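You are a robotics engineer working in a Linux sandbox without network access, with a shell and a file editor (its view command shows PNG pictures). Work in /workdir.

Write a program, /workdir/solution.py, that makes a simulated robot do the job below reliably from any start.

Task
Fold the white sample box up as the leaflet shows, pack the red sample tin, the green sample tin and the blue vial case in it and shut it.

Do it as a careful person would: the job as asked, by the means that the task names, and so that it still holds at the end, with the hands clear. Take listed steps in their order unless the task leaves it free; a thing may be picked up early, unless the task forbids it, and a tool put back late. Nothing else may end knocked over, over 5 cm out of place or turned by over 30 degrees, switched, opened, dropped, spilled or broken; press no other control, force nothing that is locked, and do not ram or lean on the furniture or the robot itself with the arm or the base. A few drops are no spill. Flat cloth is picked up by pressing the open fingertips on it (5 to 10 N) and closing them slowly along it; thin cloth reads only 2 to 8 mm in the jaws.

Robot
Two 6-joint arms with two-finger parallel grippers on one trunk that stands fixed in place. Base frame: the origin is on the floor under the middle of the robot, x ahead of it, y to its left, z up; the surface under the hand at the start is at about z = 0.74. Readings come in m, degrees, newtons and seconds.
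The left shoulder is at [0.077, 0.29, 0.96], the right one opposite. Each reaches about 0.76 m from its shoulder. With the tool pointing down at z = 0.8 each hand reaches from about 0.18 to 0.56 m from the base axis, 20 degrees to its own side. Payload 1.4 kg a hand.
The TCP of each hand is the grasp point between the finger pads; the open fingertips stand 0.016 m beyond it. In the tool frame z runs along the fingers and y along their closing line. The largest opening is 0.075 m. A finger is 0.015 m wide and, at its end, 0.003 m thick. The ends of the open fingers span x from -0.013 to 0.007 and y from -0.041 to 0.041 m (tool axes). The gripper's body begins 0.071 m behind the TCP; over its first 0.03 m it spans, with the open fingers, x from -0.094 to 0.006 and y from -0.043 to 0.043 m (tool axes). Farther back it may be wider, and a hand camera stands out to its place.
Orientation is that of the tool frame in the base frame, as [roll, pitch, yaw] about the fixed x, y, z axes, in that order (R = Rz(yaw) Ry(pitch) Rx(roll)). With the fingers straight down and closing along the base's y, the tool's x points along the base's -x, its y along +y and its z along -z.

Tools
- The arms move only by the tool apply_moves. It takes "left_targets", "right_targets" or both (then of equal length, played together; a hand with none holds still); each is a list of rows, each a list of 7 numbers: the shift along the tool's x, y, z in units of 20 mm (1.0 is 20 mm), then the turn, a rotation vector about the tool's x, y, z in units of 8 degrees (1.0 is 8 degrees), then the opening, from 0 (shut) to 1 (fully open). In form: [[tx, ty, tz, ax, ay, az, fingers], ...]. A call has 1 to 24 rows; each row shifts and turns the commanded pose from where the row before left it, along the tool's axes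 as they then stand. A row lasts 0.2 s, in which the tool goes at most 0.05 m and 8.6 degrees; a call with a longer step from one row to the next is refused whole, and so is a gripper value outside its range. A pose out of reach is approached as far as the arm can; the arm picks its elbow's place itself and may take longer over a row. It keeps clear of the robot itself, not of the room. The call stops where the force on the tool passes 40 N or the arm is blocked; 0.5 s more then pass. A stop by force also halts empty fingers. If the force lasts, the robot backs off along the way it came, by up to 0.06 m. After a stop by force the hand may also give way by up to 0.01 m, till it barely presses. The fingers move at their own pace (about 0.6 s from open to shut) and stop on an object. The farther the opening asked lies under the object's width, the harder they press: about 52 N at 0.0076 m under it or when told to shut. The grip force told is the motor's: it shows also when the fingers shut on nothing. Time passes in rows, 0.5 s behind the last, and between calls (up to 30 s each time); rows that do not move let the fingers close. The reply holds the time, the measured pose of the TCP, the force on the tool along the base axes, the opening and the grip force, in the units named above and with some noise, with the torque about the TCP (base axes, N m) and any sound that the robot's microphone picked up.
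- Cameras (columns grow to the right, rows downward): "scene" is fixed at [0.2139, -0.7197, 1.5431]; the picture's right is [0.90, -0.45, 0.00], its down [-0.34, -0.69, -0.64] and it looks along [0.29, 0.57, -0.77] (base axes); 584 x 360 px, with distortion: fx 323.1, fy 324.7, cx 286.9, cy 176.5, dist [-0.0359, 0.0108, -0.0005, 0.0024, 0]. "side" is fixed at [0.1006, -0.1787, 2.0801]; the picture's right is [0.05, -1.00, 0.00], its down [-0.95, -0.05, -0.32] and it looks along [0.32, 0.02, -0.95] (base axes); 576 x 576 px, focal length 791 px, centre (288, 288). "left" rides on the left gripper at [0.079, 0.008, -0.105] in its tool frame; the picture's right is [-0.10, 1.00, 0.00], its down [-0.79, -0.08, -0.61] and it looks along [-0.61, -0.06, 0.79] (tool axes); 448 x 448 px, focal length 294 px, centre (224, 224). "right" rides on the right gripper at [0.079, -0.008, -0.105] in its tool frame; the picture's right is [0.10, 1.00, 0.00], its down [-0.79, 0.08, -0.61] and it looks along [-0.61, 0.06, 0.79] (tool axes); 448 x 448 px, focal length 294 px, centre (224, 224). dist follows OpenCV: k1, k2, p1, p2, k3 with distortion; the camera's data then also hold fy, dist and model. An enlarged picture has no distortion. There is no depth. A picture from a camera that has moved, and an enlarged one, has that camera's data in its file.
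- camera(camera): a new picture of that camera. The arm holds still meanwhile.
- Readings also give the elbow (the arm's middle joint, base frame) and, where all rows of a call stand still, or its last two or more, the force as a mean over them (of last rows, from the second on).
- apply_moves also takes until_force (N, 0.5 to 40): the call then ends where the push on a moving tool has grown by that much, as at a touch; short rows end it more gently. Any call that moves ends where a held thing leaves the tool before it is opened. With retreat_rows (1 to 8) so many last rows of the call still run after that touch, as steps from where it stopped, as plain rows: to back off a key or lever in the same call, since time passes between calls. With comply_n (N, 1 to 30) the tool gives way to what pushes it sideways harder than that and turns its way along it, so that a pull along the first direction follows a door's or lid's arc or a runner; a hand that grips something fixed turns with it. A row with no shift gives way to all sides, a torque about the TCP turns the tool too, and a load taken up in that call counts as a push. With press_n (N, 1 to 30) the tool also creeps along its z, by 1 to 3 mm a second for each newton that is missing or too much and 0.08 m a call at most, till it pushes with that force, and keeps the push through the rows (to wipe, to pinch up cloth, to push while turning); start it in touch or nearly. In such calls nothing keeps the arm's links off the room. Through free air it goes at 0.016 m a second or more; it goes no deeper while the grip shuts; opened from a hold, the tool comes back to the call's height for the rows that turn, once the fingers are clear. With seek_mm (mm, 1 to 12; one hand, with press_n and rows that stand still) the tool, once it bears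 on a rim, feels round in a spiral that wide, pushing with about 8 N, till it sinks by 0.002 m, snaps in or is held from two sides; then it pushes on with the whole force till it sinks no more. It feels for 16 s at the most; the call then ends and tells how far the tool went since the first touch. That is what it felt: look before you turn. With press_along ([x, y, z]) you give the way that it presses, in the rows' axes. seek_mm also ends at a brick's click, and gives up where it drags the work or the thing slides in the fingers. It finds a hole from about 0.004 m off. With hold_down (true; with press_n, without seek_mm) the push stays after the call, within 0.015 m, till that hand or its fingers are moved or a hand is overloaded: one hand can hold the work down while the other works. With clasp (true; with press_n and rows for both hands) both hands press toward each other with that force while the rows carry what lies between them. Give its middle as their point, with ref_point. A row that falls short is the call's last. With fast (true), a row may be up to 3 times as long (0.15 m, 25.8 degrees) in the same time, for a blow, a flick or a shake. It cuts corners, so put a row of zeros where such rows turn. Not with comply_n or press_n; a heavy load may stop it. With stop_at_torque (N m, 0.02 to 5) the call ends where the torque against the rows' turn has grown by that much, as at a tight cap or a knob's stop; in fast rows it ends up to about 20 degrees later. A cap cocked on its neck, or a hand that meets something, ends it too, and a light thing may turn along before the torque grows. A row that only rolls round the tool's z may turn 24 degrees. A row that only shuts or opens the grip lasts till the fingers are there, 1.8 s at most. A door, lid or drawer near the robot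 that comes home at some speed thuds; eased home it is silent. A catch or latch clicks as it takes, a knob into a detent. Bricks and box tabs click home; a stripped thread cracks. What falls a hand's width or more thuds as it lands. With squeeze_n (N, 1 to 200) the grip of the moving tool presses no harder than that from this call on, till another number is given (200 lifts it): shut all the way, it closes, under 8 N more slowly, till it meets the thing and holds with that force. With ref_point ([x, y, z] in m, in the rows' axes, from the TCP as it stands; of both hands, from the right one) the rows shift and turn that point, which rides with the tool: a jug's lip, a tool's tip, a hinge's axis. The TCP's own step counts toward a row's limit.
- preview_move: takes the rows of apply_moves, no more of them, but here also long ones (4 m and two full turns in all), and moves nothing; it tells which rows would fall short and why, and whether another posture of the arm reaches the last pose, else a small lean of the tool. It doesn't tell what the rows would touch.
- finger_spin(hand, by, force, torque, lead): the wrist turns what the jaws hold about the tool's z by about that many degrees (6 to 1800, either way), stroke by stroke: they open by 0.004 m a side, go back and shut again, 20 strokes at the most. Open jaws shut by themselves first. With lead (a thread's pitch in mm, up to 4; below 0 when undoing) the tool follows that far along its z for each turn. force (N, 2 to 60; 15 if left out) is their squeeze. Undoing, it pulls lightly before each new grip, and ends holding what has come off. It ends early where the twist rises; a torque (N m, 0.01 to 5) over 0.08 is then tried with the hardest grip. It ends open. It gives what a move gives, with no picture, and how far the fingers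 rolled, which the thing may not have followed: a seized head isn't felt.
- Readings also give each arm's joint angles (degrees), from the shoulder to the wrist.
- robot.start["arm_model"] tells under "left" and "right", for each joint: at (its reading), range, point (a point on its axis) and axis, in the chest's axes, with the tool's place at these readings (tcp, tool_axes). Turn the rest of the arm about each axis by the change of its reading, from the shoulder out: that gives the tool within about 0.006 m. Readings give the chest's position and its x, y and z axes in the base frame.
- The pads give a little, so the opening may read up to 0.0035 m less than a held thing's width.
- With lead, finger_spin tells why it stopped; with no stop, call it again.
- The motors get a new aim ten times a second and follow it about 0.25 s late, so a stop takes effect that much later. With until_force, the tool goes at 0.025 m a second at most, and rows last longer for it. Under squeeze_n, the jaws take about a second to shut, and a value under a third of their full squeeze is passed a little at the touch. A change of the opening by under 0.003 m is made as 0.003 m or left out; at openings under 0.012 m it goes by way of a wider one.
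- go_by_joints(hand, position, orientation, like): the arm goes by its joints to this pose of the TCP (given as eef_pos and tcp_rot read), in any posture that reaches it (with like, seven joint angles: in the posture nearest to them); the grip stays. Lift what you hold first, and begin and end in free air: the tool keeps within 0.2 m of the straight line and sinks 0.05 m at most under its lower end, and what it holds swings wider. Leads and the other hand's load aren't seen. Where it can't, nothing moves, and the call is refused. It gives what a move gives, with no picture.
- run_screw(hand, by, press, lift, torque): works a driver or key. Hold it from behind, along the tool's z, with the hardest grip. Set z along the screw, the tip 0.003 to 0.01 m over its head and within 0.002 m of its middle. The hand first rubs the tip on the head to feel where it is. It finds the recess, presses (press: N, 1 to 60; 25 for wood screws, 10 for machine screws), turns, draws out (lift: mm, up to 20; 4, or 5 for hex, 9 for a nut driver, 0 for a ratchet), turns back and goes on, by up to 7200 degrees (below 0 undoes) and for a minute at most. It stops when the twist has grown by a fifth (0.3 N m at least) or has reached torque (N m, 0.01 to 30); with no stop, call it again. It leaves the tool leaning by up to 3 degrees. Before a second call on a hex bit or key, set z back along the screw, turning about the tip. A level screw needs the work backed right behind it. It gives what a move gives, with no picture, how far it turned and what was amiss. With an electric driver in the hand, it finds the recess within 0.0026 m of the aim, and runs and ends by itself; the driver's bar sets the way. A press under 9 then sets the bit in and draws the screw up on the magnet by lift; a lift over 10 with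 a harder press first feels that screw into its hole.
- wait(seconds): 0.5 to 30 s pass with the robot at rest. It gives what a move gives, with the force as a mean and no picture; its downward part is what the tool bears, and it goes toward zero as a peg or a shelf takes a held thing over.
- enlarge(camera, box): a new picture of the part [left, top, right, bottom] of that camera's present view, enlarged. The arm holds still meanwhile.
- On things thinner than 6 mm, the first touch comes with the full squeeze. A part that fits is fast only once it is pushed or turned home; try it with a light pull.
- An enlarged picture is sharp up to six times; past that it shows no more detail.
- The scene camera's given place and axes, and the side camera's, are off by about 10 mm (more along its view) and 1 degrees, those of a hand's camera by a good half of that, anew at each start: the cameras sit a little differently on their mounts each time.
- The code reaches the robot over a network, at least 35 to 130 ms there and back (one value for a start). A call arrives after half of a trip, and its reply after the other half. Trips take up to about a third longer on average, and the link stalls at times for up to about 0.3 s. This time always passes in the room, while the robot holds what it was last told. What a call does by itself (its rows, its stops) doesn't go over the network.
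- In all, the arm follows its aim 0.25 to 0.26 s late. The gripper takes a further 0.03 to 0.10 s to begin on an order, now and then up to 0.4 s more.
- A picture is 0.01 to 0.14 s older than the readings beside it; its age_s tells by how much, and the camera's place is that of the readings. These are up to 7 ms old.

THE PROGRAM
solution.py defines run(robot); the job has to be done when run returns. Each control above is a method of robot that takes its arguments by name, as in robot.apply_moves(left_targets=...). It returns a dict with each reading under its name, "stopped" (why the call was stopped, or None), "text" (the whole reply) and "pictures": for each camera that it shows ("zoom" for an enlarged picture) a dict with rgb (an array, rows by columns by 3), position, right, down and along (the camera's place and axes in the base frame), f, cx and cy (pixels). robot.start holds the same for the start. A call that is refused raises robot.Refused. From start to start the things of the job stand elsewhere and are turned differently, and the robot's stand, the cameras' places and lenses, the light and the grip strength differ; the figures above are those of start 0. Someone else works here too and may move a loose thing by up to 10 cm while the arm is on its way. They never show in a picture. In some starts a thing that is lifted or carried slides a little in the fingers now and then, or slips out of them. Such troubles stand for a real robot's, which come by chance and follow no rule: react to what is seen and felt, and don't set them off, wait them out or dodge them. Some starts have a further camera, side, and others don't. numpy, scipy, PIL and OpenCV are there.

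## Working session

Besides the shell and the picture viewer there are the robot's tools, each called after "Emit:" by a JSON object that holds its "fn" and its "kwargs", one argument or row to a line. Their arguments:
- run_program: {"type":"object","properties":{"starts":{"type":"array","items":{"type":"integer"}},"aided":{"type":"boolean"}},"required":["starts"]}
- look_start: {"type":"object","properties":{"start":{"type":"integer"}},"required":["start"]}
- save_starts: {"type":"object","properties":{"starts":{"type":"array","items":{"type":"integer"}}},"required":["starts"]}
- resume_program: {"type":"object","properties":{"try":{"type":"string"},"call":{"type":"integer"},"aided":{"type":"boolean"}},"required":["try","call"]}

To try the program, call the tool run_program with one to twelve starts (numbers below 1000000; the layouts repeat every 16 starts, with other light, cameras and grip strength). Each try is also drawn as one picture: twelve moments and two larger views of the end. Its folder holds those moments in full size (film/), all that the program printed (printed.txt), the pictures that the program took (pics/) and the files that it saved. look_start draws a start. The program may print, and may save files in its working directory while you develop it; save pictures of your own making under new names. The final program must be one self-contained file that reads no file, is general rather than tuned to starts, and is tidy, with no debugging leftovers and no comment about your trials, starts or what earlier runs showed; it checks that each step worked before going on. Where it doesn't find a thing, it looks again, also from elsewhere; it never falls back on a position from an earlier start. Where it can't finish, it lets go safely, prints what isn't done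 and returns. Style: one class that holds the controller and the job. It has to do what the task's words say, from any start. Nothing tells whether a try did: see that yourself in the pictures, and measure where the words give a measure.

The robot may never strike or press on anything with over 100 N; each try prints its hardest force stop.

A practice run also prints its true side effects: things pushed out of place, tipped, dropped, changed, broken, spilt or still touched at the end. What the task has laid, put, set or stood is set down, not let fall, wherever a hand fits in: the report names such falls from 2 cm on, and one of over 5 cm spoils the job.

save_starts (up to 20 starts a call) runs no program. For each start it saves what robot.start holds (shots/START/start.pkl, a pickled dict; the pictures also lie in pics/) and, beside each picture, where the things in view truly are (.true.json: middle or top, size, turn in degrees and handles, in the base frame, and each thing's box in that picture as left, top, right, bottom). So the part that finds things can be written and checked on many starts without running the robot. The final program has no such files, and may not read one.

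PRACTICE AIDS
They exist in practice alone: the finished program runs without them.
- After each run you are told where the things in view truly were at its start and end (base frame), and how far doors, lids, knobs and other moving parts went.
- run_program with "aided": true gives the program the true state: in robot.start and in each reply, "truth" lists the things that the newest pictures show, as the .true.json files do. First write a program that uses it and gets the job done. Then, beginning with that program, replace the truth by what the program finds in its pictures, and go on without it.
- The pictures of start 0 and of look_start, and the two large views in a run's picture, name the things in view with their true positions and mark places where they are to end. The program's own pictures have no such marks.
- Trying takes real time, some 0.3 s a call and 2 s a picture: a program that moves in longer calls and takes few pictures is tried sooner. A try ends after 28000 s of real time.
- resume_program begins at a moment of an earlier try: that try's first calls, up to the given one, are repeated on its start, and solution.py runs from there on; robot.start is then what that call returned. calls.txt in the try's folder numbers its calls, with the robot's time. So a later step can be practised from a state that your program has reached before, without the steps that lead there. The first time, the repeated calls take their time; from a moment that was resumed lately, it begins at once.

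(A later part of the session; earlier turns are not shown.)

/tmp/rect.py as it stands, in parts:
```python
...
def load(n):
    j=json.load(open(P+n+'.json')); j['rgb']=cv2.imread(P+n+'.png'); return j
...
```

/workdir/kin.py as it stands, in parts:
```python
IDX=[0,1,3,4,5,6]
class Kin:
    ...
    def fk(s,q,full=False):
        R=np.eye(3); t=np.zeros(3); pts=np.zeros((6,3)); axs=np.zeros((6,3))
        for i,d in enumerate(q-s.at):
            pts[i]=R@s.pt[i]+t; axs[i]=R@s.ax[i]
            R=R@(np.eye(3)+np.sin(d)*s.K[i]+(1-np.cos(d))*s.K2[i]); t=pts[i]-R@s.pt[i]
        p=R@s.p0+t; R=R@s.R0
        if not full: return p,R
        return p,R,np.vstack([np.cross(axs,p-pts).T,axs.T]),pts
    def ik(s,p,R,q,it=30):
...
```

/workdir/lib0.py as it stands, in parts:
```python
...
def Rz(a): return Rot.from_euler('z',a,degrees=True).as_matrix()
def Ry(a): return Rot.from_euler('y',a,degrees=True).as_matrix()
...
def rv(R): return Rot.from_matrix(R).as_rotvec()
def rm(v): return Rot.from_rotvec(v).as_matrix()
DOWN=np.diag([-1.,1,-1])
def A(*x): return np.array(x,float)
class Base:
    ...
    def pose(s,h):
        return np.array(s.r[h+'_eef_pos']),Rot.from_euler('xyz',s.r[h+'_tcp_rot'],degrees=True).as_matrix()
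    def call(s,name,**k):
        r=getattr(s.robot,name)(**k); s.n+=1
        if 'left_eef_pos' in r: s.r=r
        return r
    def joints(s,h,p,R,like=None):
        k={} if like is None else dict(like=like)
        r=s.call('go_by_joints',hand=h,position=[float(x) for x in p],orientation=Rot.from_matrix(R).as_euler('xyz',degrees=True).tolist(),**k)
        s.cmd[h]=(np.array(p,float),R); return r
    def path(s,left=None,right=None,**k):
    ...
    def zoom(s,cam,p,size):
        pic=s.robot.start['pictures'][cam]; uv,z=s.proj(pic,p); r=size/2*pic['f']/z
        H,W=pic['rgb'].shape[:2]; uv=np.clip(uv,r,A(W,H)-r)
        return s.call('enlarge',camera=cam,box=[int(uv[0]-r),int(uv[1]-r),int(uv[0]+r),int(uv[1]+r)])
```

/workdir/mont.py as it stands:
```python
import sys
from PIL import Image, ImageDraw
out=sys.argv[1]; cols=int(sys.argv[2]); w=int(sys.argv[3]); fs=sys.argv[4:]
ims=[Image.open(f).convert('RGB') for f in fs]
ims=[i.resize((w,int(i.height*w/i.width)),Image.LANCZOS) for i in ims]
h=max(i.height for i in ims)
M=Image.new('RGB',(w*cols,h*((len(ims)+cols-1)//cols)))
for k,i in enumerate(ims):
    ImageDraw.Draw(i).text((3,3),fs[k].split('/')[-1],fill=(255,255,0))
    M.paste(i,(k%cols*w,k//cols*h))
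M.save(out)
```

```bash
cd /workdir; cat > /tmp/id.py <<'E'
exec(open('lib0.py').read()); exec(open('kin.py').read())
import sys
for run in ('005_start1','005_start18'):
  log=json.load(open(f'runs/{run}/log.json')); M=json.load(open(f'runs/{run}/model.json'))
  for h in ('left','right'):
    K=Kin(M[h],A(0,0,.96)); E=[];D=[];Q=[];T=[];F=[]
    for l in log:
        l=l[h]; q=np.radians(l['joint angles'])[IDX]
        R=Rot.from_euler('xyz',l['tcp_rot'],degrees=True).as_matrix()
        qm=K.ik(np.array(l['eef_pos']),R,q)[0]; qc=K.ik(np.array(l['c'][0]),np.array(l['c'][1]),q)[0]
        F.append(np.degrees(qm-q)); E.append(np.degrees(qc-qm)); Q.append(np.degrees(qm))
        T.append(K.fk(qm,True)[2].T@np.r_[l['wrist_force'],l['torque']])
    E,Q,T=map(np.array,(E,Q,T)); D=np.diff(Q,axis=0); E=E[1:];T=T[1:]
    print(run,h,'fk mismatch',np.abs(F).max(0))
    big=np.arange(len(D))%4==0
    for j in range(6):
        o=''
        for nm,mm in (('big',big),('small',~big)):
            for sg in (1,-1):
                m=(D[:,j]*sg>.25)&mm; o+=f' {nm}{sg:+d}: {E[m,j].mean():5.2f}~{E[m,j].std():.2f} n{m.sum():2d}'
        a=np.polyfit(np.radians(E[:,j]),T[:,j],1)
        print(j,o,' k',np.round(a,2),np.round((np.polyval(a,np.radians(E[:,j]))-T[:,j]).std(),2))
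    if run=='005_start1' and h=='right':
        for i in range(24): print(np.round(D[i],2),np.round(E[i],2),np.round(Q[i+1]))
E
python3 /tmp/id.py
```

```text
005_start1 left fk mismatch [0.0775 0.1109 0.1616 0.1241 0.0981 0.1196]
0  big+1:  0.03~0.11 n 5 big-1: -0.11~0.13 n 7 small+1:  0.37~0.09 n20 small-1: -0.24~0.10 n12  k [-38.41   0.05] 0.28
1  big+1:  0.94~0.32 n 6 big-1: -0.74~0.35 n 5 small+1:  0.95~0.16 n20 small-1: -1.09~0.14 n 3  k [ 3.28 -0.05] 0.47
2  big+1:  0.25~0.43 n 6 big-1: -0.92~0.18 n 5 small+1:  0.69~0.16 n13 small-1: -0.64~0.54 n 5  k [-69.09   0.16] 0.48
3  big+1:  0.89~0.52 n 6 big-1: -0.96~1.62 n 6 small+1:  0.49~0.29 n19 small-1: -0.60~0.41 n10  k [4.4  0.16] 0.63
4  big+1:  0.65~0.23 n 6 big-1: -1.25~0.75 n 6 small+1:  0.70~0.12 n14 small-1: -0.66~0.35 n17  k [-1.34  0.01] 0.17
5  big+1:  1.17~0.63 n 7 big-1: -1.63~1.03 n 5 small+1:  0.73~0.11 n19 small-1: -0.63~0.38 n13  k [-1.16 -0.01] 0.07
005_start1 right fk mismatch [0.0691 0.0925 0.1361 0.144  0.1137 0.0831]
0  big+1:  0.18~0.20 n 6 big-1: -0.25~0.08 n 5 small+1:  0.37~0.08 n14 small-1: -0.37~0.10 n18  k [-27.84  -0.04] 0.25
1  big+1:  1.04~0.14 n 6 big-1: -1.27~0.15 n 6 small+1:  0.91~0.16 n 8 small-1: -1.37~0.27 n11  k [4.02 0.12] 0.37
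2  big+1:  0.63~0.16 n 6 big-1: -0.93~0.25 n 6 small+1:  0.68~0.18 n11 small-1: -0.75~0.41 n12  k [-71.09  -0.14] 0.5
3  big+1:  1.96~0.75 n 3 big-1: -0.80~0.47 n 9 small+1:  0.64~0.38 n16 small-1: -0.59~0.16 n15  k [ 8.45 -0.08] 0.71
4  big+1:  1.04~0.47 n 6 big-1: -1.32~0.35 n 6 small+1:  0.68~0.18 n15 small-1: -0.52~0.49 n13  k [-0.48  0.02] 0.14
5  big+1:  1.38~0.50 n 7 big-1: -1.46~0.62 n 5 small+1:  0.49~0.47 n14 small-1: -0.66~0.22 n13  k [-2.53  0.  ] 0.07
[-14.74  16.55  -4.55  -6.19 -20.44  19.96] [-0.33  0.79 -0.49 -1.07 -1.84  1.49] [-7. 35. 96. 55. 70. 30.]
[-1.12 -0.03 -1.29  0.1  -0.74  2.25] [-0.3  -0.2  -0.99  0.8   0.45  0.75] [-8. 35. 94. 56. 69. 33.]
[-0.91 -0.14 -1.79  1.87  1.4   1.59] [-0.48 -1.08 -1.    0.9   0.62  0.67] [-9. 35. 93. 57. 70. 34.]
[ 0.31 -0.56 -0.05  1.82 -0.05 -0.17] [ 0.28 -1.48  0.08  0.93 -0.25 -0.64] [-9. 34. 92. 59. 70. 34.]
[ 26.41 -10.5   18.28 -15.42  20.76  18.69] [-0.13 -1.42  0.44 -0.21  0.62  0.61] [ 18.  24. 111.  44.  91.  53.]
[ 0.39 -1.61  0.9   0.41  1.4   1.87] [ 0.39 -1.55  0.71  0.57  0.69  0.73] [ 18.  22. 112.  44.  92.  55.]
[ 1.   -1.74  1.08  1.39  1.44  1.84] [ 0.3  -1.55  0.8   0.38  0.71  0.88] [ 19.  21. 113.  46.  94.  57.]
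[ 1.35  0.08  0.16 -1.07 -0.67  2.  ] [ 0.37  0.13  0.08 -0.36 -0.59  0.82] [ 21.  21. 113.  45.  93.  59.]
[-18.2    6.73  -6.19 -11.95  -9.54 -88.62] [-0.23  1.03 -1.03 -0.33 -0.93 -2.37] [  2.  27. 107.  33.  84. -30.]
[-0.76 -0.07 -2.14  0.64 -0.32 -2.53] [-0.28  0.01 -0.64  0.42  0.35 -0.78] [  2.  27. 105.  33.  83. -33.]
[-0.89 -0.11 -1.33  0.98  0.78 -1.  ] [-0.21 -0.96 -1.07  0.83  0.54 -0.72] [  1.  27. 103.  34.  84. -34.]
[-1.24 -0.32 -1.54  1.64  1.79  0.01] [-0.43 -1.64 -0.77  0.62  0.54  0.07] [ -1.  27. 102.  36.  86. -34.]
[ 22.55 -12.77  30.21  -8.9    5.69  37.93] [ 0.14 -1.34  0.59 -0.77  0.81  1.3 ] [ 22.  14. 132.  27.  92.   4.]
[-0.8  -1.33  1.05 -2.18  1.16  1.55] [-0.44 -1.19  0.52 -0.58  0.69  0.6 ] [ 21.  13. 133.  25.  93.   6.]
[-1.4  -1.23  0.81 -1.85  0.95  0.94] [-0.42 -1.14  0.69 -0.72  0.78  0.52] [ 20.  11. 134.  23.  94.   7.]
[-0.83  0.16 -0.03  0.07  0.95 -0.12] [-0.45  0.38 -0.53  0.62  0.7  -0.7 ] [ 19.  12. 134.  23.  95.   7.]
[-19.46  14.92 -20.99  -9.1  -20.64  15.37] [-0.12  0.99 -0.69 -0.83 -1.26  1.71] [ -1.  27. 113.  14.  74.  22.]
[ 0.86  0.98 -1.41 -1.74 -2.4   1.05] [ 0.39  1.14 -0.97 -0.76 -0.74 -0.12] [  0.  28. 111.  12.  72.  23.]
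[ 1.41  1.18 -1.59 -1.88 -1.61 -0.1 ] [ 0.34  1.09 -1.07 -0.55 -1.01 -0.8 ] [  2.  29. 110.  10.  70.  23.]
[-0.12 -0.09 -0.12  0.27  0.06  0.52] [-0.09 -0.08 -0.17  0.91  0.22  0.67] [  2.  29. 110.  11.  70.  24.]
[ -3.29   6.56 -10.74  32.94  13.67 -10.83] [-0.22  1.2  -1.18  0.98  0.9  -0.65] [-2. 35. 99. 43. 84. 13.]
[ 0.41  0.12 -0.41  1.05  1.36 -0.52] [ 0.2   0.02  0.45  0.68  0.71 -0.73] [-1. 35. 98. 45. 85. 12.]
[ 0.64 -0.1   1.17  0.87  1.23 -0.58] [ 0.39 -0.95  0.51  0.57  0.65 -0.74] [ -1.  35. 100.  45.  86.  12.]
[1.46 0.07 0.09 1.15 0.95 0.24] [ 0.34  0.12 -1.21  1.    0.71  0.69] [  1.  35. 100.  47.  87.  12.]
005_start18 left fk mismatch [0.1224 0.1223 0.151  0.1481 0.111  0.1395]
0  big+1:  0.10~0.26 n 5 big-1: -0.36~0.23 n 7 small+1:  0.31~0.18 n16 small-1: -0.24~0.17 n12  k [-22.92   0.06] 0.27
1  big+1:  0.88~0.55 n 6 big-1: -0.44~0.92 n 6 small+1:  0.92~0.33 n20 small-1: -1.04~0.13 n 3  k [ 1.93 -0.11] 0.42
2  big+1: -0.01~0.83 n 6 big-1: -0.81~0.56 n 5 small+1:  0.67~0.18 n14 small-1: -0.77~0.21 n 5  k [-63.21   0.1 ] 0.48
3  big+1:  1.03~1.12 n 6 big-1: -0.76~1.93 n 6 small+1:  0.50~0.28 n21 small-1: -0.69~0.48 n 9  k [4.41 0.1 ] 0.63
4  big+1:  0.67~0.19 n 6 big-1: -1.39~0.61 n 6 small+1:  0.83~0.12 n13 small-1: -0.74~0.35 n15  k [-2.2  -0.03] 0.15
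5  big+1:  1.13~0.64 n 7 big-1: -1.99~0.98 n 5 small+1:  0.74~0.20 n17 small-1: -0.66~0.37 n13  k [-1.84  0.01] 0.07
005_start18 right fk mismatch [0.1036 0.1124 0.1514 0.1573 0.1008 0.1292]
0  big+1:  0.27~0.19 n 6 big-1: -0.20~0.18 n 5 small+1:  0.30~0.16 n15 small-1: -0.29~0.16 n18  k [-28.3    0.06] 0.25
1  big+1:  0.91~0.21 n 6 big-1: -0.95~0.17 n 6 small+1:  1.00~0.24 n 9 small-1: -1.15~0.26 n11  k [2.79 0.11] 0.41
2  big+1:  0.52~0.58 n 6 big-1: -0.79~0.31 n 6 small+1:  0.63~0.29 n11 small-1: -0.92~0.23 n11  k [-68.34  -0.09] 0.58
3  big+1:  1.23~0.90 n 3 big-1: -0.99~0.73 n 9 small+1:  0.66~0.32 n15 small-1: -0.57~0.53 n17  k [4.26 0.04] 0.7
4  big+1:  1.05~0.43 n 6 big-1: -1.18~0.37 n 6 small+1:  0.64~0.24 n15 small-1: -0.58~0.50 n12  k [-0.6  -0.02] 0.13
5  big+1:  1.46~0.63 n 7 big-1: -1.52~0.52 n 5 small+1:  0.49~0.43 n15 small-1: -0.58~0.21 n16  k [-2.11 -0.  ] 0.06
```

```bash
cd /workdir
cat > lib1.py <<'E'
LAY=np.load('/workdir/layouts.npy') if False else None
BAND=np.radians([.33,1.1,.75,.62,.65,.65]); TIP=A(0,0,.016); ZT=.740
class Ctl(Base):
    def __init__(s,robot):
        super().__init__(robot)
        s.K={h:Kin(robot.start['arm_model'][h],np.array(robot.start['chest position'])) for h in ('left','right')}
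        s.q={};s.fr={};s.des={};s.seen={}
        for h in s.K:
            s.q[h]=s.qm(h); s.fr[h]=np.zeros(6); s.joints(h,*s.pose(h)); s.des[h]=(*s.tip(h),s.g[h])
        t=[t for t in robot.start['truth'] if 'left side' in t['name'] or 'right side' in t['name'] or t['name']=='white sample box']
        s.box()
    def qm(s,h): return s.K[h].ik(*s.pose(h),np.radians(s.r[h+'_joint angles'])[IDX])[0]
    def tip(s,h):
        p,R=s.pose(h); return p+R@TIP,R
    def call(s,name,**k):
        r=super().call(name,**k); s.truth=r.get('truth',getattr(s,'truth',None)); return r
    def box(s):
        for t in s.truth:
            if t['name']=='white sample box': s.O=A(*t['centre'][:2],ZT); s.B=Rz(t['yaw']-180)
    def ang(s):
        ab=lambda n:''.join(w[0] if w in('left','right','front','back') else w for w in n.split()[3:])
        o=' '.join(f"{ab(t['name'])}={t['now']:.0f}" for t in sorted(s.truth,key=lambda t:t['name']) if 'now' in t and abs(t['now'])>.7)
        b=[t for t in s.truth if t['name']=='white sample box']
        if b: o+=f" | box {np.round(s.B.T@(np.array(b[0]['centre'])-s.O)*1000)} yaw {b[0]['yaw']} tilt {b[0]['tilt']}"
        return o
    def W(s,x,y,z): return s.O+s.B@A(x,y,z)/1000
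    def loc(s,p): return s.B.T@(p-s.O)*1000
    def ori(s,yaw=0,lean=0,toward=0):
        "yaw of the tool about the vertical; fingers lean by `lean` so that they point toward azimuth `toward` (box frame)"
        return s.B@Rz(toward)@Ry(-lean)@Rz(yaw-toward)@DOWN
    def seg(s,h,pts,step=.02,turn=5):
        out=[]; p0,R0,g0=s.des[h]
        for w in pts:
            w=tuple(w)+(None,)*(3-len(w)) if isinstance(w,tuple) else (w,None,None)
            p=p0 if w[0] is None else w[0]; R=R0 if w[1] is None else w[1]; g=g0 if w[2] is None else w[2]
            v=rv(R0.T@R); n=max(1,int(np.ceil(max(np.linalg.norm(p-p0)/step,np.degrees(np.linalg.norm(v))/turn)-1e-6)))
            out+=[(p0+(p-p0)*t,R0@rm(v*t),g) for t in np.arange(1,n+1)/n]; p0,R0,g0=p,R,g
        return out
    def mv(s,left=None,right=None,step=.02,turn=5,rest=0,**k):
        P={}
        for h,pts in (('left',left),('right',right)):
            if not pts: continue
            rows=[]; K=s.K[h]; last=s.cmd[h]
            for p,R,g in s.seg(h,pts,step,turn):
                q,e=K.ik(p-R@TIP,R,s.q[h])
                if e>2e-3: print('IK',h,round(e,4),np.round(np.degrees(q)))
                s.fr[h]=np.clip(s.fr[h]+(q-s.q[h])/np.radians(.08),-1,1); s.q[h]=q
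                a,B=K.fk(np.clip(q+BAND*s.fr[h],K.rng[:,0],K.rng[:,1]))
                v=rv(last[1].T@B); n=int(max(np.linalg.norm(a-last[0])/.049,np.degrees(np.linalg.norm(v))/8.5))+1
                rows+=[(last[0]+(a-last[0])*t,last[1]@rm(v*t),g) for t in np.arange(1,n+1)/n]; last=(a,B); s.des[h]=(p,R,g)
            P[h]=rows+[rows[-1]]*rest
        return s.path(**P,**k)
    def say(s,h,tag=''):
        p,R=s.tip(h); d=s.des[h]
        print(s.n,tag,h[0],np.round(s.loc(p),1),'err',np.round(s.B.T@(p-d[0])*1000,1),'F',np.round(s.B.T@s.r[h+'_wrist_force'],1),s.ang())
E
cat > e3.py <<'E'
def run(robot):
    s=Ctl(robot); L,R='left','right'
    s.mv(left=[(s.W(20,120,200),s.ori(-60,25,-70),0)],right=[(s.W(-100,-150,200),s.ori(60,0,0),0)],step=.04,turn=8)
    s.mv(left=[s.W(30,40,30)],right=[(s.W(-150,-20,30),s.ori(90,10,0))],rest=2); s.say(L); s.say(R)
    s.mv(left=[s.W(30,40,-14)],right=[s.W(-150,-20,-3)],step=.008); s.say(L); s.say(R)
    s.call('camera',camera='side'); s.call('camera',camera='right')
    for x in (-142,-136,-130,-124):
        s.mv(right=[s.W(x,-20,-3)],step=.003); s.say(R)
    s.call('camera',camera='right')
    for a in (5,10,20,30,45,60):
        r=49.5-10; s.mv(right=[s.W(-86.5-r*np.cos(np.radians(a)),-20,49.5*np.sin(np.radians(a))-2)],step=.003); s.say(R,a)
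    s.zoom('side',s.O,.35); s.zoom('scene',s.O,.35); s.call('camera',camera='right')
    s.mv(right=[s.W(-160,-20,35)],step=.01); s.say(R,'back')
    s.call('wait',seconds=2); s.say(R,'back')
    for x in (-110,-100,-90,-80,-70,-60):
        s.mv(right=[s.W(x,-20,30)],step=.01); s.say(R,'push')
        s.mv(right=[s.W(-145,-20,30)],step=.02); s.say(R,'   free')
    s.call('wait',seconds=5); s.say(R,'5s')
    s.call('wait',seconds=5); s.say(R,'10s')
    s.zoom('side',s.O,.35); s.zoom('scene',s.O,.35)
E
cat lib0.py kin.py lib1.py e3.py > solution.py
```

```text
(no output)
```

Emit:
{"fn": "run_program", "kwargs": {
  "starts": [1],
  "aided": true
}}

```text
start 1: the program ran to its end; ended at 58 s after 39 calls; force stops 0; side effects: shipper is still touched; picture: runs/006_start1/film.png
truly, at the start (base frame, m): white sample box middle [0.413, -0.06, 0.741], turned -168.0 degrees; red sample tin middle [0.609, 0.261, 0.75], turned -163.0 degrees; white sample box inside top [0.413, -0.062, 0.743], turned -168.0 degrees; green sample tin middle [0.442, 0.226, 0.75], turned -116.0 degrees; blue vial case middle [0.313, 0.186, 0.75], turned -86.0 degrees; white sample box right side middle [0.304, -0.084, 0.741], turned to 0.0 degrees (shut 90.0, open 0.0); white sample box right back ear middle [0.327, -0.187, 0.741], turned to 0.0 degrees (shut 90.0, open 0.0); white sample box back wall middle [0.435, -0.164, 0.741], turned to -0.0 degrees (shut 90.0, open 0.0); white sample box right front ear middle [0.281, 0.021, 0.741], turned to -0.0 degrees (shut 90.0, open 0.0); white sample box inner wall middle [0.378, 0.098, 0.741], turned to 0.0 degrees (shut 90.0, open 0.0); white sample box front wall middle [0.39, 0.044, 0.741], turned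 to -0.0 degrees (shut 90.0, open 0.0); white sample box right lid wing middle [0.359, -0.287, 0.741], turned to 0.0 degrees (shut 90.0, open 0.0); white sample box wall top middle [0.384, 0.071, 0.741], turned to -0.0 degrees (shut 90.0, open 0.0); white sample box lid middle [0.457, -0.263, 0.741], turned to 0.0 degrees (shut 90.0, open 0.0); white sample box left side middle [0.521, -0.036, 0.741], turned to 0.0 degrees (shut 90.0, open 0.0); white sample box left back ear middle [0.544, -0.139, 0.741], turned to 0.0 degrees (shut 90.0, open 0.0)
truly, at the end (base frame, m): white sample box middle [0.414, -0.061, 0.741], turned -168.0 degrees; red sample tin middle [0.609, 0.261, 0.75], turned -163.0 degrees; white sample box inside top [0.414, -0.063, 0.743], turned -168.0 degrees; green sample tin middle [0.442, 0.226, 0.75], turned -116.0 degrees; blue vial case middle [0.313, 0.186, 0.75], turned -86.0 degrees; white sample box front wall middle [0.391, 0.043, 0.741], turned to 0.0 degrees (shut 90.0, open 0.0); white sample box wall top middle [0.385, 0.07, 0.742], turned to -0.0 degrees (shut 90.0, open 0.0); white sample box right side middle [0.305, -0.085, 0.742], turned to 0.0 degrees (shut 90.0, open 0.0); white sample box left front ear middle [0.499, 0.068, 0.742], turned to 0.0 degrees (shut 90.0, open 0.0); white sample box left side middle [0.522, -0.037, 0.741], turned to 0.0 degrees (shut 90.0, open 0.0); white sample box right back ear middle [0.328, -0.188, 0.742], turned to -0.0 degrees (shut 90.0, open 0.0); white sample box inner wall middle [0.379, 0.097, 0.742], turned to -0.0 degrees (shut 90.0, open 0.0); white sample box right front ear middle [0.282, 0.02, 0.742], turned to 0.0 degrees (shut 90.0, open 0.0); white sample box back wall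 middle [0.436, -0.165, 0.741], turned to 0.0 degrees (shut 90.0, open 0.0); white sample box left back ear middle [0.544, -0.141, 0.742], turned to 0.0 degrees (shut 90.0, open 0.0); white sample box right lid wing middle [0.36, -0.288, 0.742], turned to -0.0 degrees (shut 90.0, open 0.0)
truly, parts that move: white sample box right side turns from 90 (shut) to 0 (open) degrees: 0 at the start, 0 to 0.1 on the way, 0 at the end; white sample box right back ear turns from 90 (shut) to 0 (open) degrees: 0 at the start, 0 to 0 on the way, -0 at the end; white sample box back wall turns from 90 (shut) to 0 (open) degrees: -0 at the start, -0 to -0 on the way, 0 at the end; white sample box right front ear turns from 90 (shut) to 0 (open) degrees: -0 at the start, -0 to -0 on the way, 0 at the end; white sample box inner wall turns from 90 (shut) to 0 (open) degrees: 0 at the start, 0 to 0 on the way, -0 at the end; white sample box front wall turns from 90 (shut) to 0 (open) degrees: -0 at the start, -0 to -0 on the way, 0 at the end; white sample box right lid wing turns from 90 (shut) to 0 (open) degrees: 0 at the start, 0 to 0 on the way, -0 at the end; white sample box wall top turns from 90 (shut) to 0 (open) degrees: -0 at the start, -0 to -0 on the way, -0 at the end
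-8.   0.6 13. ]  | box [0. 0. 1.] yaw -168.0 tilt 0
13 5 r [-151.4  -25.8    2.8] err [-25.5  -5.8   0.4] F [-1.4  3.3  2.6]  | box [0. 0. 1.] yaw -168.0 tilt 0
14 10 r [-135.4  -19.4    5.3] err [-10.    0.6  -1.3] F [-0.5  0.9 -2.9]  | box [0. 0. 1.] yaw -168.0 tilt 0
15 20 r [-127.3  -17.4   13.4] err [-3.7  2.6 -1.5] F [-0.3  1.1 -2. ]  | box [0. 0. 1.] yaw -168.0 tilt 0
16 30 r [-122.4  -16.7   20.9] err [-1.7  3.3 -1.8] F [-0.6  1.6 -2.6]  | box [0. 0. 1.] yaw -168.0 tilt 0
17 45 r [-116.7  -17.3   30.9] err [-2.3  2.7 -2.1] F [-0.4  0.7 -2.2]  | box [0. 0. 1.] yaw -168.0 tilt 0
18 60 r [-107.3  -16.5   39.2] err [-1.1  3.5 -1.6] F [-0.9  1.6 -2.3]  | box [0. 0. 1.] yaw -168.0 tilt 0
22 back r [-161.2  -21.4   34.8] err [-1.2 -1.4 -0.2] F [ 2.3  1.6 -1.5]  | box [0. 0. 1.] yaw -168.0 tilt 0
23 back r [-160.3  -20.4   34.9] err [-0.3 -0.4 -0.1] F [ 2.9  1.9 -2.6]  | box [0. 0. 1.] yaw -168.0 tilt 0
24 push r [-109.8  -19.7   29.1] err [ 0.2  0.3 -0.9] F [-3.6 -1.4  1.1]  | box [0. 0. 1.] yaw -168.0 tilt 0
25    free r [-146.9  -21.1   29.7] err [-1.9 -1.1 -0.3] F [ 2.5  2.3 -1.1]  | box [0. 0. 1.] yaw -168.0 tilt 0
26 push r [-99.1 -18.9  29.9] err [ 0.9  1.1 -0.1] F [-3.3 -1.7  0.6]  | box [0. 0. 1.] yaw -168.0 tilt 0
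27    free r [-146.9  -21.8   29. ] err [-1.9 -1.8 -1. ] F [ 2.1  1.3 -2.4]  | box [-0. -1.  1.] yaw -168.0 tilt 0
28 push r [-90.7 -19.2  29.5] err [-0.7  0.8 -0.5] F [-4.1 -0.4  1.4]  | box [-0. -1.  1.] yaw -168.0 tilt 0
29    free r [-149.3  -21.2   29.2] err [-4.3 -1.2 -0.8] F [ 2.2  2.1 -1.6]  | box [-0. -1.  1.] yaw -168.0 tilt 0
30 push r [-91.3 -19.7  29.5] err [-11.3   0.3  -0.5] F [-2.5 -2.7  1. ]  | box [-0. -1.  1.] yaw -168.0 tilt 0
31    free r [-158.5  -21.4   30. ] err [-13.5  -1.4   0. ] F [ 2.3  1.2 -1.3]  | box [-0. -1.  1.] yaw -168.0 tilt 0
32 push r [-90.9 -20.1  28.8] err [-20.9  -0.1  -1.2] F [-3.5 -1.6  0.6]  | box [-0. -1.  1.] yaw -168.0 tilt 0
33    free r [-167.9  -21.8   29.5] err [-22.9  -1.8  -0.5] F [ 1.5  0.8 -1.6]  | box [-0. -1.  1.] yaw -168.0 tilt 0
34 push r [-90.4 -19.9  29.1] err [-30.4   0.1  -0.9] F [-3.1 -0.9  1.3]  | box [-0. -1.  1.] yaw -168.0 tilt 0
35    free r [-177.6  -22.7   29.6] err [-32.6  -2.7  -0.4] F [ 0.9  0.8 -1.4]  | box [-0. -1.  1.] yaw -168.0 tilt 0
36 5s r [-176.3  -21.5   29.5] err [-31.3  -1.5  -0.5] F [ 2.6  1.6 -2.6]  | box [-0. -1.  1.] yaw -168.0 tilt 0
37 10s r [-176.5  -21.6   29.5] err [-31.5  -1.6  -0.5] F [ 2.9  2.1 -1.4]  | box [ 1. -1.  1.] yaw -168.0 tilt 0
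```

```bash
cd /workdir; d=$(ls -d runs/* | tail -1); head -c 2600 $d/printed.txt; python3 mont.py v/a.png 4 450 $(ls $d/pics/*.png | grep -v 000_)
```

```text
4  l [28.2 41.2 27.7] err [-1.8  1.2 -2.3] F [-3.   3.9  1.4]  | box [0. 0. 1.] yaw -168.0 tilt 0
4  r [-153.2  -21.9   27.5] err [-3.2 -1.9 -2.5] F [ 0.5 -0.5  1.8]  | box [0. 0. 1.] yaw -168.0 tilt 0
5  l [28.3 40.3 12.5] err [-1.7  0.3 26.5] F [-3.8  4.7 16. ]  | box [0. 0. 1.] yaw -168.0 tilt 0
5  r [-154.2  -23.7    3. ] err [-4.2 -3.7  6. ] F [-1.7 -0.2 11.3]  | box [0. 0. 1.] yaw -168.0 tilt 0
8  r [-153.   -24.9    2.5] err [-11.   -4.9   5.5] F [-6.2  0.1 10.9]  | box [0. 0. 1.] yaw -168.0 tilt 0
9  r [-152.3  -25.6    2.1] err [-16.3  -5.6   5.1] F [-7.6  0.1 11.8]  | box [0. 0. 1.] yaw -168.0 tilt 0
10  r [-151.8  -26.2    1.5] err [-21.8  -6.2   4.5] F [-6.8  0.4 12.9]  | box [0. 0. 1.] yaw -168.0 tilt 0
11  r [-151.4  -26.7    1.4] err [-27.4  -6.7   4.4] F [-8.   0.6 13. ]  | box [0. 0. 1.] yaw -168.0 tilt 0
13 5 r [-151.4  -25.8    2.8] err [-25.5  -5.8   0.4] F [-1.4  3.3  2.6]  | box [0. 0. 1.] yaw -168.0 tilt 0
14 10 r [-135.4  -19.4    5.3] err [-10.    0.6  -1.3] F [-0.5  0.9 -2.9]  | box [0. 0. 1.] yaw -168.0 tilt 0
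15 20 r [-127.3  -17.4   13.4] err [-3.7  2.6 -1.5] F [-0.3  1.1 -2. ]  | box [0. 0. 1.] yaw -168.0 tilt 0
16 30 r [-122.4  -16.7   20.9] err [-1.7  3.3 -1.8] F [-0.6  1.6 -2.6]  | box [0. 0. 1.] yaw -168.0 tilt 0
17 45 r [-116.7  -17.3   30.9] err [-2.3  2.7 -2.1] F [-0.4  0.7 -2.2]  | box [0. 0. 1.] yaw -168.0 tilt 0
18 60 r [-107.3  -16.5   39.2] err [-1.1  3.5 -1.6] F [-0.9  1.6 -2.3]  | box [0. 0. 1.] yaw -168.0 tilt 0
22 back r [-161.2  -21.4   34.8] err [-1.2 -1.4 -0.2] F [ 2.3  1.6 -1.5]  | box [0. 0. 1.] yaw -168.0 tilt 0
23 back r [-160.3  -20.4   34.9] err [-0.3 -0.4 -0.1] F [ 2.9  1.9 -2.6]  | box [0. 0. 1.] yaw -168.0 tilt 0
24 push r [-109.8  -19.7   29.1] err [ 0.2  0.3 -0.9] F [-3.6 -1.4  1.1]  | box [0. 0. 1.] yaw -168.0 tilt 0
25    free r [-146.9  -21.1   29.7] err [-1.9 -1.1 -0.3] F [ 2.5  2.3 -1.1]  | box [0. 0. 1.] yaw -168.0 tilt 0
26 push r [-99.1 -18.9  29.9] err [ 0.9  1.1 -0.1] F [-3.3 -1.7  0.6]  | box [0. 0. 1.] yaw -168.0 tilt 0
27    free r [-146.9  -21.8   29. ] err [-1.9 -1.8 -1. ] F [ 2.1  1.3 -2.4]  | box [-0. -1.  1.] yaw -168.0 tilt 0
28 push r [-90.7 -19.2  29.5] err [-0.7  0.8 -0.5] F [-4.1 -0.4  1.4]  | box [-0. -1.  1.] yaw -168.0 tilt 0
29    free r [-149.3  -21.2   29.2] err [-4.3 -1.2 -0.8] F [ 2.2  2.1 -1.6]  | box [-0. -1.  1.] yaw -168.0 tilt 0
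30 push r [-91.3 -19.7  29.5] err [-11.3   0.3  -0.5] F [-2.5 -2.7  1. ]  | box [-0. -1.  1.] yaw -168.0 tilt 0
31    free r [-158.5  -21.4   30. ] err [-13.5  -1.4   0. ] F [ 2.3  1.2 -1.3]  | box [-0. -1.  1.] yaw -168.0 tilt 0
32 pu
```

View /workdir/v/a.png

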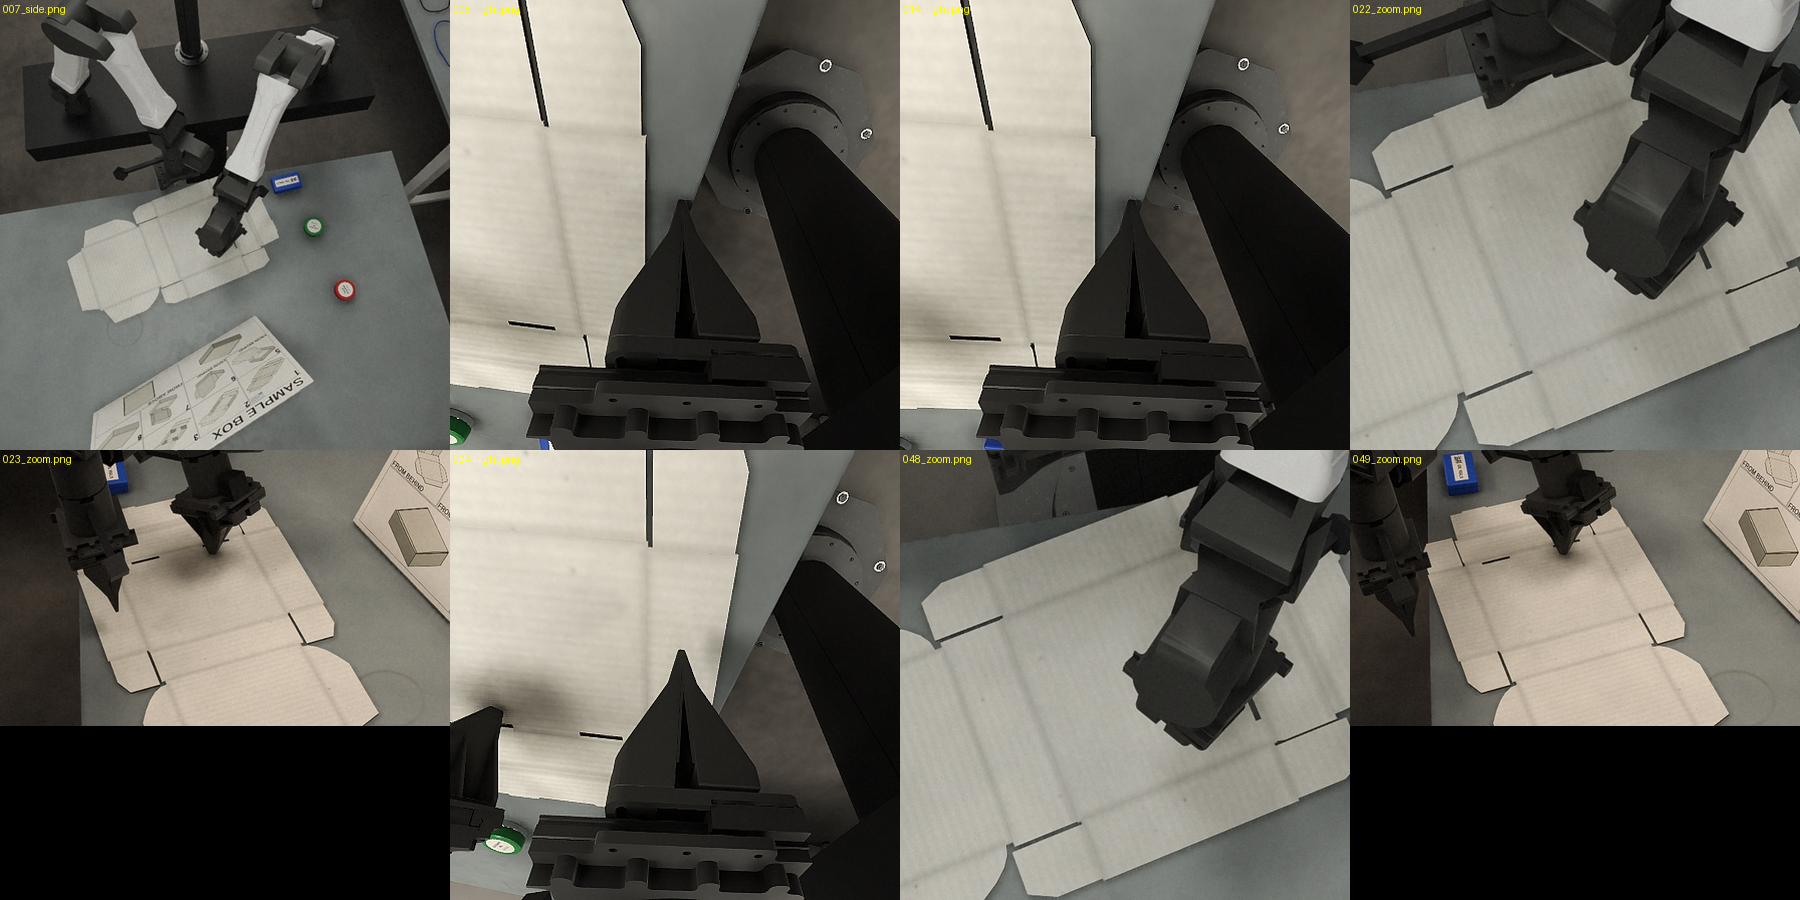

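```bash
cd /workdir
python3 - <<'E'
s=open('lib0.py').read()
s=s.replace("""        if 'left_eef_pos' in r: s.r=r
""","""        if 'left_eef_pos' in r:
            s.r=r
            for l in r['text'].split('\\n'):
                if not l.startswith(('time_s','left_','right_','chest','left joints','right joints')): print('   MSG',s.n,l[:400])
""")
open('lib0.py','w').write(s)
E
cat > e4.py <<'E'
def run(robot):
    s=Ctl(robot); L,R='left','right'
    s.mv(left=[(s.W(20,120,200),s.ori(-60,25,-70),0)],right=[(s.W(-100,-150,200),s.ori(60,0,0),0)],step=.04,turn=8)
    s.mv(left=[s.W(30,40,30)],right=[(s.W(-150,-20,30),s.ori(90,10,0))],rest=2); s.say(L); s.say(R)
    r=s.call('preview_move',right_targets=[[0,-1,0,0,0,0,0]]*5); print(r['text']); print(r.keys())
    r=s.mv(right=[s.W(-60,-20,30)]); s.say(R); print(r['text']); print(r.keys())
    s.call('camera',camera='scene')
    r=s.mv(right=[s.W(-150,-20,30)]); s.say(R)
E
cat lib0.py kin.py lib1.py e4.py > solution.py
```

```text
(no output)
```

Emit:
{"fn": "run_program", "kwargs": {
  "starts": [1],
  "aided": true
}}

```text
start 1: the program ran to its end; ended at 11 s after 8 calls; force stops 0; side effects: none; picture: runs/007_start1/film.png
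truly, at the start (base frame, m): white sample box middle [0.413, -0.06, 0.741], turned -168.0 degrees; red sample tin middle [0.609, 0.261, 0.75], turned -163.0 degrees; white sample box inside top [0.413, -0.062, 0.743], turned -168.0 degrees; green sample tin middle [0.442, 0.226, 0.75], turned -116.0 degrees; blue vial case middle [0.313, 0.186, 0.75], turned -86.0 degrees; white sample box right side middle [0.304, -0.084, 0.741], turned to 0.0 degrees (shut 90.0, open 0.0); white sample box right back ear middle [0.327, -0.187, 0.741], turned to 0.0 degrees (shut 90.0, open 0.0); white sample box back wall middle [0.435, -0.164, 0.741], turned to -0.0 degrees (shut 90.0, open 0.0); white sample box right front ear middle [0.281, 0.021, 0.741], turned to -0.0 degrees (shut 90.0, open 0.0); white sample box inner wall middle [0.378, 0.098, 0.741], turned to 0.0 degrees (shut 90.0, open 0.0); white sample box front wall middle [0.39, 0.044, 0.741], turned to -0.0 degrees (shut 90.0, open 0.0); white sample box right lid wing middle [0.359, -0.287, 0.741], turned to 0.0 degrees (shut 90.0, open 0.0); white sample box wall top middle [0.384, 0.071, 0.741], turned to -0.0 degrees (shut 90.0, open 0.0); white sample box lid middle [0.457, -0.263, 0.741], turned to 0.0 degrees (shut 90.0, open 0.0); white sample box left side middle [0.521, -0.036, 0.741], turned to 0.0 degrees (shut 90.0, open 0.0); white sample box left back ear middle [0.544, -0.139, 0.741], turned to 0.0 degrees (shut 90.0, open 0.0)
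truly, at the end (base frame, m): white sample box middle [0.413, -0.06, 0.741], turned -168.0 degrees; red sample tin middle [0.609, 0.261, 0.75], turned -163.0 degrees; white sample box inside top [0.413, -0.062, 0.743], turned -168.0 degrees; green sample tin middle [0.442, 0.226, 0.75], turned -116.0 degrees; blue vial case middle [0.313, 0.186, 0.75], turned -86.0 degrees; white sample box front wall middle [0.39, 0.044, 0.741], turned to -0.0 degrees (shut 90.0, open 0.0); white sample box right side middle [0.304, -0.084, 0.741], turned to 0.0 degrees (shut 90.0, open 0.0); white sample box wall top middle [0.384, 0.071, 0.741], turned to -0.0 degrees (shut 90.0, open 0.0); white sample box left front ear middle [0.498, 0.069, 0.741], turned to -0.0 degrees (shut 90.0, open 0.0); white sample box right back ear middle [0.327, -0.187, 0.741], turned to 0.0 degrees (shut 90.0, open 0.0); white sample box left side middle [0.521, -0.036, 0.741], turned to 0.0 degrees (shut 90.0, open 0.0); white sample box inner wall middle [0.378, 0.098, 0.741], turned to 0.0 degrees (shut 90.0, open 0.0); white sample box right front ear middle [0.281, 0.021, 0.741], turned to -0.0 degrees (shut 90.0, open 0.0); white sample box back wall middle [0.435, -0.164, 0.741], turned to -0.0 degrees (shut 90.0, open 0.0); white sample box left back ear middle [0.544, -0.139, 0.741], turned to 0.0 degrees (shut 90.0, open 0.0); white sample box right lid wing middle [0.359, -0.287, 0.741], turned to 0.0 degrees (shut 90.0, open 0.0)
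truly, parts that move: white sample box right side turns from 90 (shut) to 0 (open) degrees: 0 at the start, 0 to 0 on the way, 0 at the end; white sample box right back ear turns from 90 (shut) to 0 (open) degrees: 0 at the start, 0 to 0 on the way, 0 at the end; white sample box back wall turns from 90 (shut) to 0 (open) degrees: -0 at the start, -0 to -0 on the way, -0 at the end; white sample box right front ear turns from 90 (shut) to 0 (open) degrees: -0 at the start, -0 to -0 on the way, -0 at the end; white sample box inner wall turns from 90 (shut) to 0 (open) degrees: 0 at the start, 0 to 0 on the way, 0 at the end; white sample box front wall turns from 90 (shut) to 0 (open) degrees: -0 at the start, -0 to -0 on the way, -0 at the end; white sample box right lid wing turns from 90 (shut) to 0 (open) degrees: 0 at the start, 0 to 0 on the way, 0 at the end; white sample box wall top turns from 90 (shut) to 0 (open) degrees: -0 at the start, -0 to -0 on the way, -0 at the end
4  l [28.5 41.1 28.6] err [-1.5  1.1 -1.4] F [-2.8  4.   1.5]  | box [0. 0. 1.] yaw -168.0 tilt 0
4  r [-153.2  -22.4   27.5] err [-3.2 -2.4 -2.5] F [ 0.4 -1.1  1.9]  | box [0. 0. 1.] yaw -168.0 tilt 0
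right hand would fall short: row 4, 5 (row 4: the arm would meet the other arm; short by 0.006 m and 0.0 degrees; no clear posture reaches the last pose from here; it does with the tool turned by [3.0, -15.0, 0.0] degrees about the base axes)
dict_keys(['stopped', 'text', 'right hand would fall short', 'truth', 'pictures'])
   MSG 6 right hand out of reach, approached as far as the arm can: row 4 (row 4: the arm would meet the other arm; short by 0.003 m and 0.0 degrees)
6  r [-80.2 -19.   30. ] err [-20.2   1.   -0. ] F [-2.9 -2.4  1.6]  | box [0. 0. 1.] yaw -168.0 tilt 0
time_s: 9.0
left_eef_pos: [0.429, -0.0084, 0.7832]
left_tcp_rot: [-175.5, 24.5, 132.9]
left_wrist_force: [-3.3, 3.0, 1.4]
left_torque: [0.02, 0.01, -0.03]
left_width: 0.0
left_grip_force: 37.0
left_joint angles: [37.8, 45.0, 0.0, 88.9, 22.6, 81.7, -8.6]
left_elbow: [0.223, 0.173, 1.1469]
right_eef_pos: [0.3357, -0.0959, 0.7857]
right_tcp_rot: [-169.7, 0.2, -78.3]
right_wrist_force: [-2.3, -2.9, 1.6]
right_torque: [0.02, -0.03, -0.04]
right_width: 0.0
right_grip_force: 40.3
right_joint angles: [45.3, 27.5, 0.0, 119.0, 24.7, 95.5, -56.8]
right_elbow: [0.16, -0.1991, 1.1939]
right hand out of reach, approached as far as the arm can: row 4 (row 4: the arm would meet the other arm; short by 0.003 m and 0.0 degrees)
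right joints allow a turn about the tool's z of: [0.0, -60.0]
chest position: [-0.0001, 0.0, 0.9601]
chest axes: [[1.0, 0.0, 0.0], [0.0, 1.0, 0.0], [0.0, 0.0, 1.0]]
dict_keys(['stopped', 'text', 'time_s', 'left_eef_pos', 'left_tcp_rot', 'left_wrist_force', 'left_torque', 'left_width', 'left_grip_force', 'left_joint angles', 'left_elbow', 'right_eef_pos', 'right_tcp_rot', 'right_wrist_force', 'right_torque', 'right_width', 'right_grip_force', 'right_joint angles', 'right_elbow', 'right hand out of reach, approached as far as the arm can', "right joints allow a turn about the tool's z of", 'chest position', 'chest axes', 'truth', 'pictures'])
8  r [-174.1  -21.3   30.1] err [-24.1  -1.3   0.1] F [ 2.7  1.8 -1.1]  | box [0. 0. 1.] yaw -168.0 tilt 0
```

```bash
cd /workdir
cat >> lib1.py <<'E'
    def touch(s,h,x,y,z0=22,surf=0):
        s.mv(**{h:[s.W(x,y,z0)]}); z=z0-12
        for i in range(6):
            s.mv(**{h:[s.W(x,y,z)]},step=.004); e=s.loc(s.tip(h)[0])[2]
            if e-z>4: break
            z-=6
        s.say(h,'touch'); return e+.15*(e-z)-surf
E
cat > e5.py <<'E'
def run(robot):
    s=Ctl(robot); L,R='left','right'
    s.mv(left=[(s.W(20,120,200),s.ori(-60,35,-80),0)],right=[(s.W(-100,-150,200),s.ori(60,0,0),0)],step=.04,turn=8)
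    s.mv(left=[s.W(0,55,30)],right=[(s.W(-150,-45,30),s.ori(90,15,90))],rest=2)
    s.touch(L,0,55); s.mv(left=[s.W(0,55,-8)])
    y=-45
    zc=s.touch(R,-150,y); s.mv(right=[s.W(-154,y,zc+6)]); s.say(R)
    s.mv(right=[s.W(-150,y,zc)],step=.002); s.say(R)
    for x in (-144,-138,-132,-126):
        s.mv(right=[s.W(x,y,zc-.5)],step=.002); s.say(R)
    s.call('camera',camera='right')
    for a in (3,6,10,20,30,45,60):
        r=49.5-10; s.mv(right=[s.W(-86.5-r*np.cos(np.radians(a)),y,zc+49.5*np.sin(np.radians(a))-1)],step=.002); s.say(R,a)
    s.zoom('scene',s.O,.35); s.call('camera',camera='right')
    s.mv(right=[s.W(-160,y,35)],step=.01); s.say(R,'back')
    s.call('wait',seconds=2); s.say(R,'back')
    for x in (-100,-90,-80,-70,-60):
        s.mv(right=[s.W(-145,y,15),s.W(-115,y,15),s.W(x,y,32)],step=.01); s.say(R,'push')
        s.mv(right=[s.W(-145,y,32)],step=.02); s.say(R,'   free')
    s.call('wait',seconds=5); s.say(R,'5s')
    s.call('wait',seconds=5); s.say(R,'10s')
    s.zoom('scene',s.O,.35)
E
cat lib0.py kin.py lib1.py e5.py > solution.py
cat > last.sh <<'E'
#!/bin/bash
# last.sh [cols] [w]: montage of the newest run's pictures
d=$(ls -dt /workdir/runs/* | head -1); python3 /workdir/mont.py /workdir/v/a.png ${1:-4} ${2:-400} $(ls $d/pics/*.png | grep -v /000_); echo $d
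E
chmod +x last.sh
```

```text
(no output)
```

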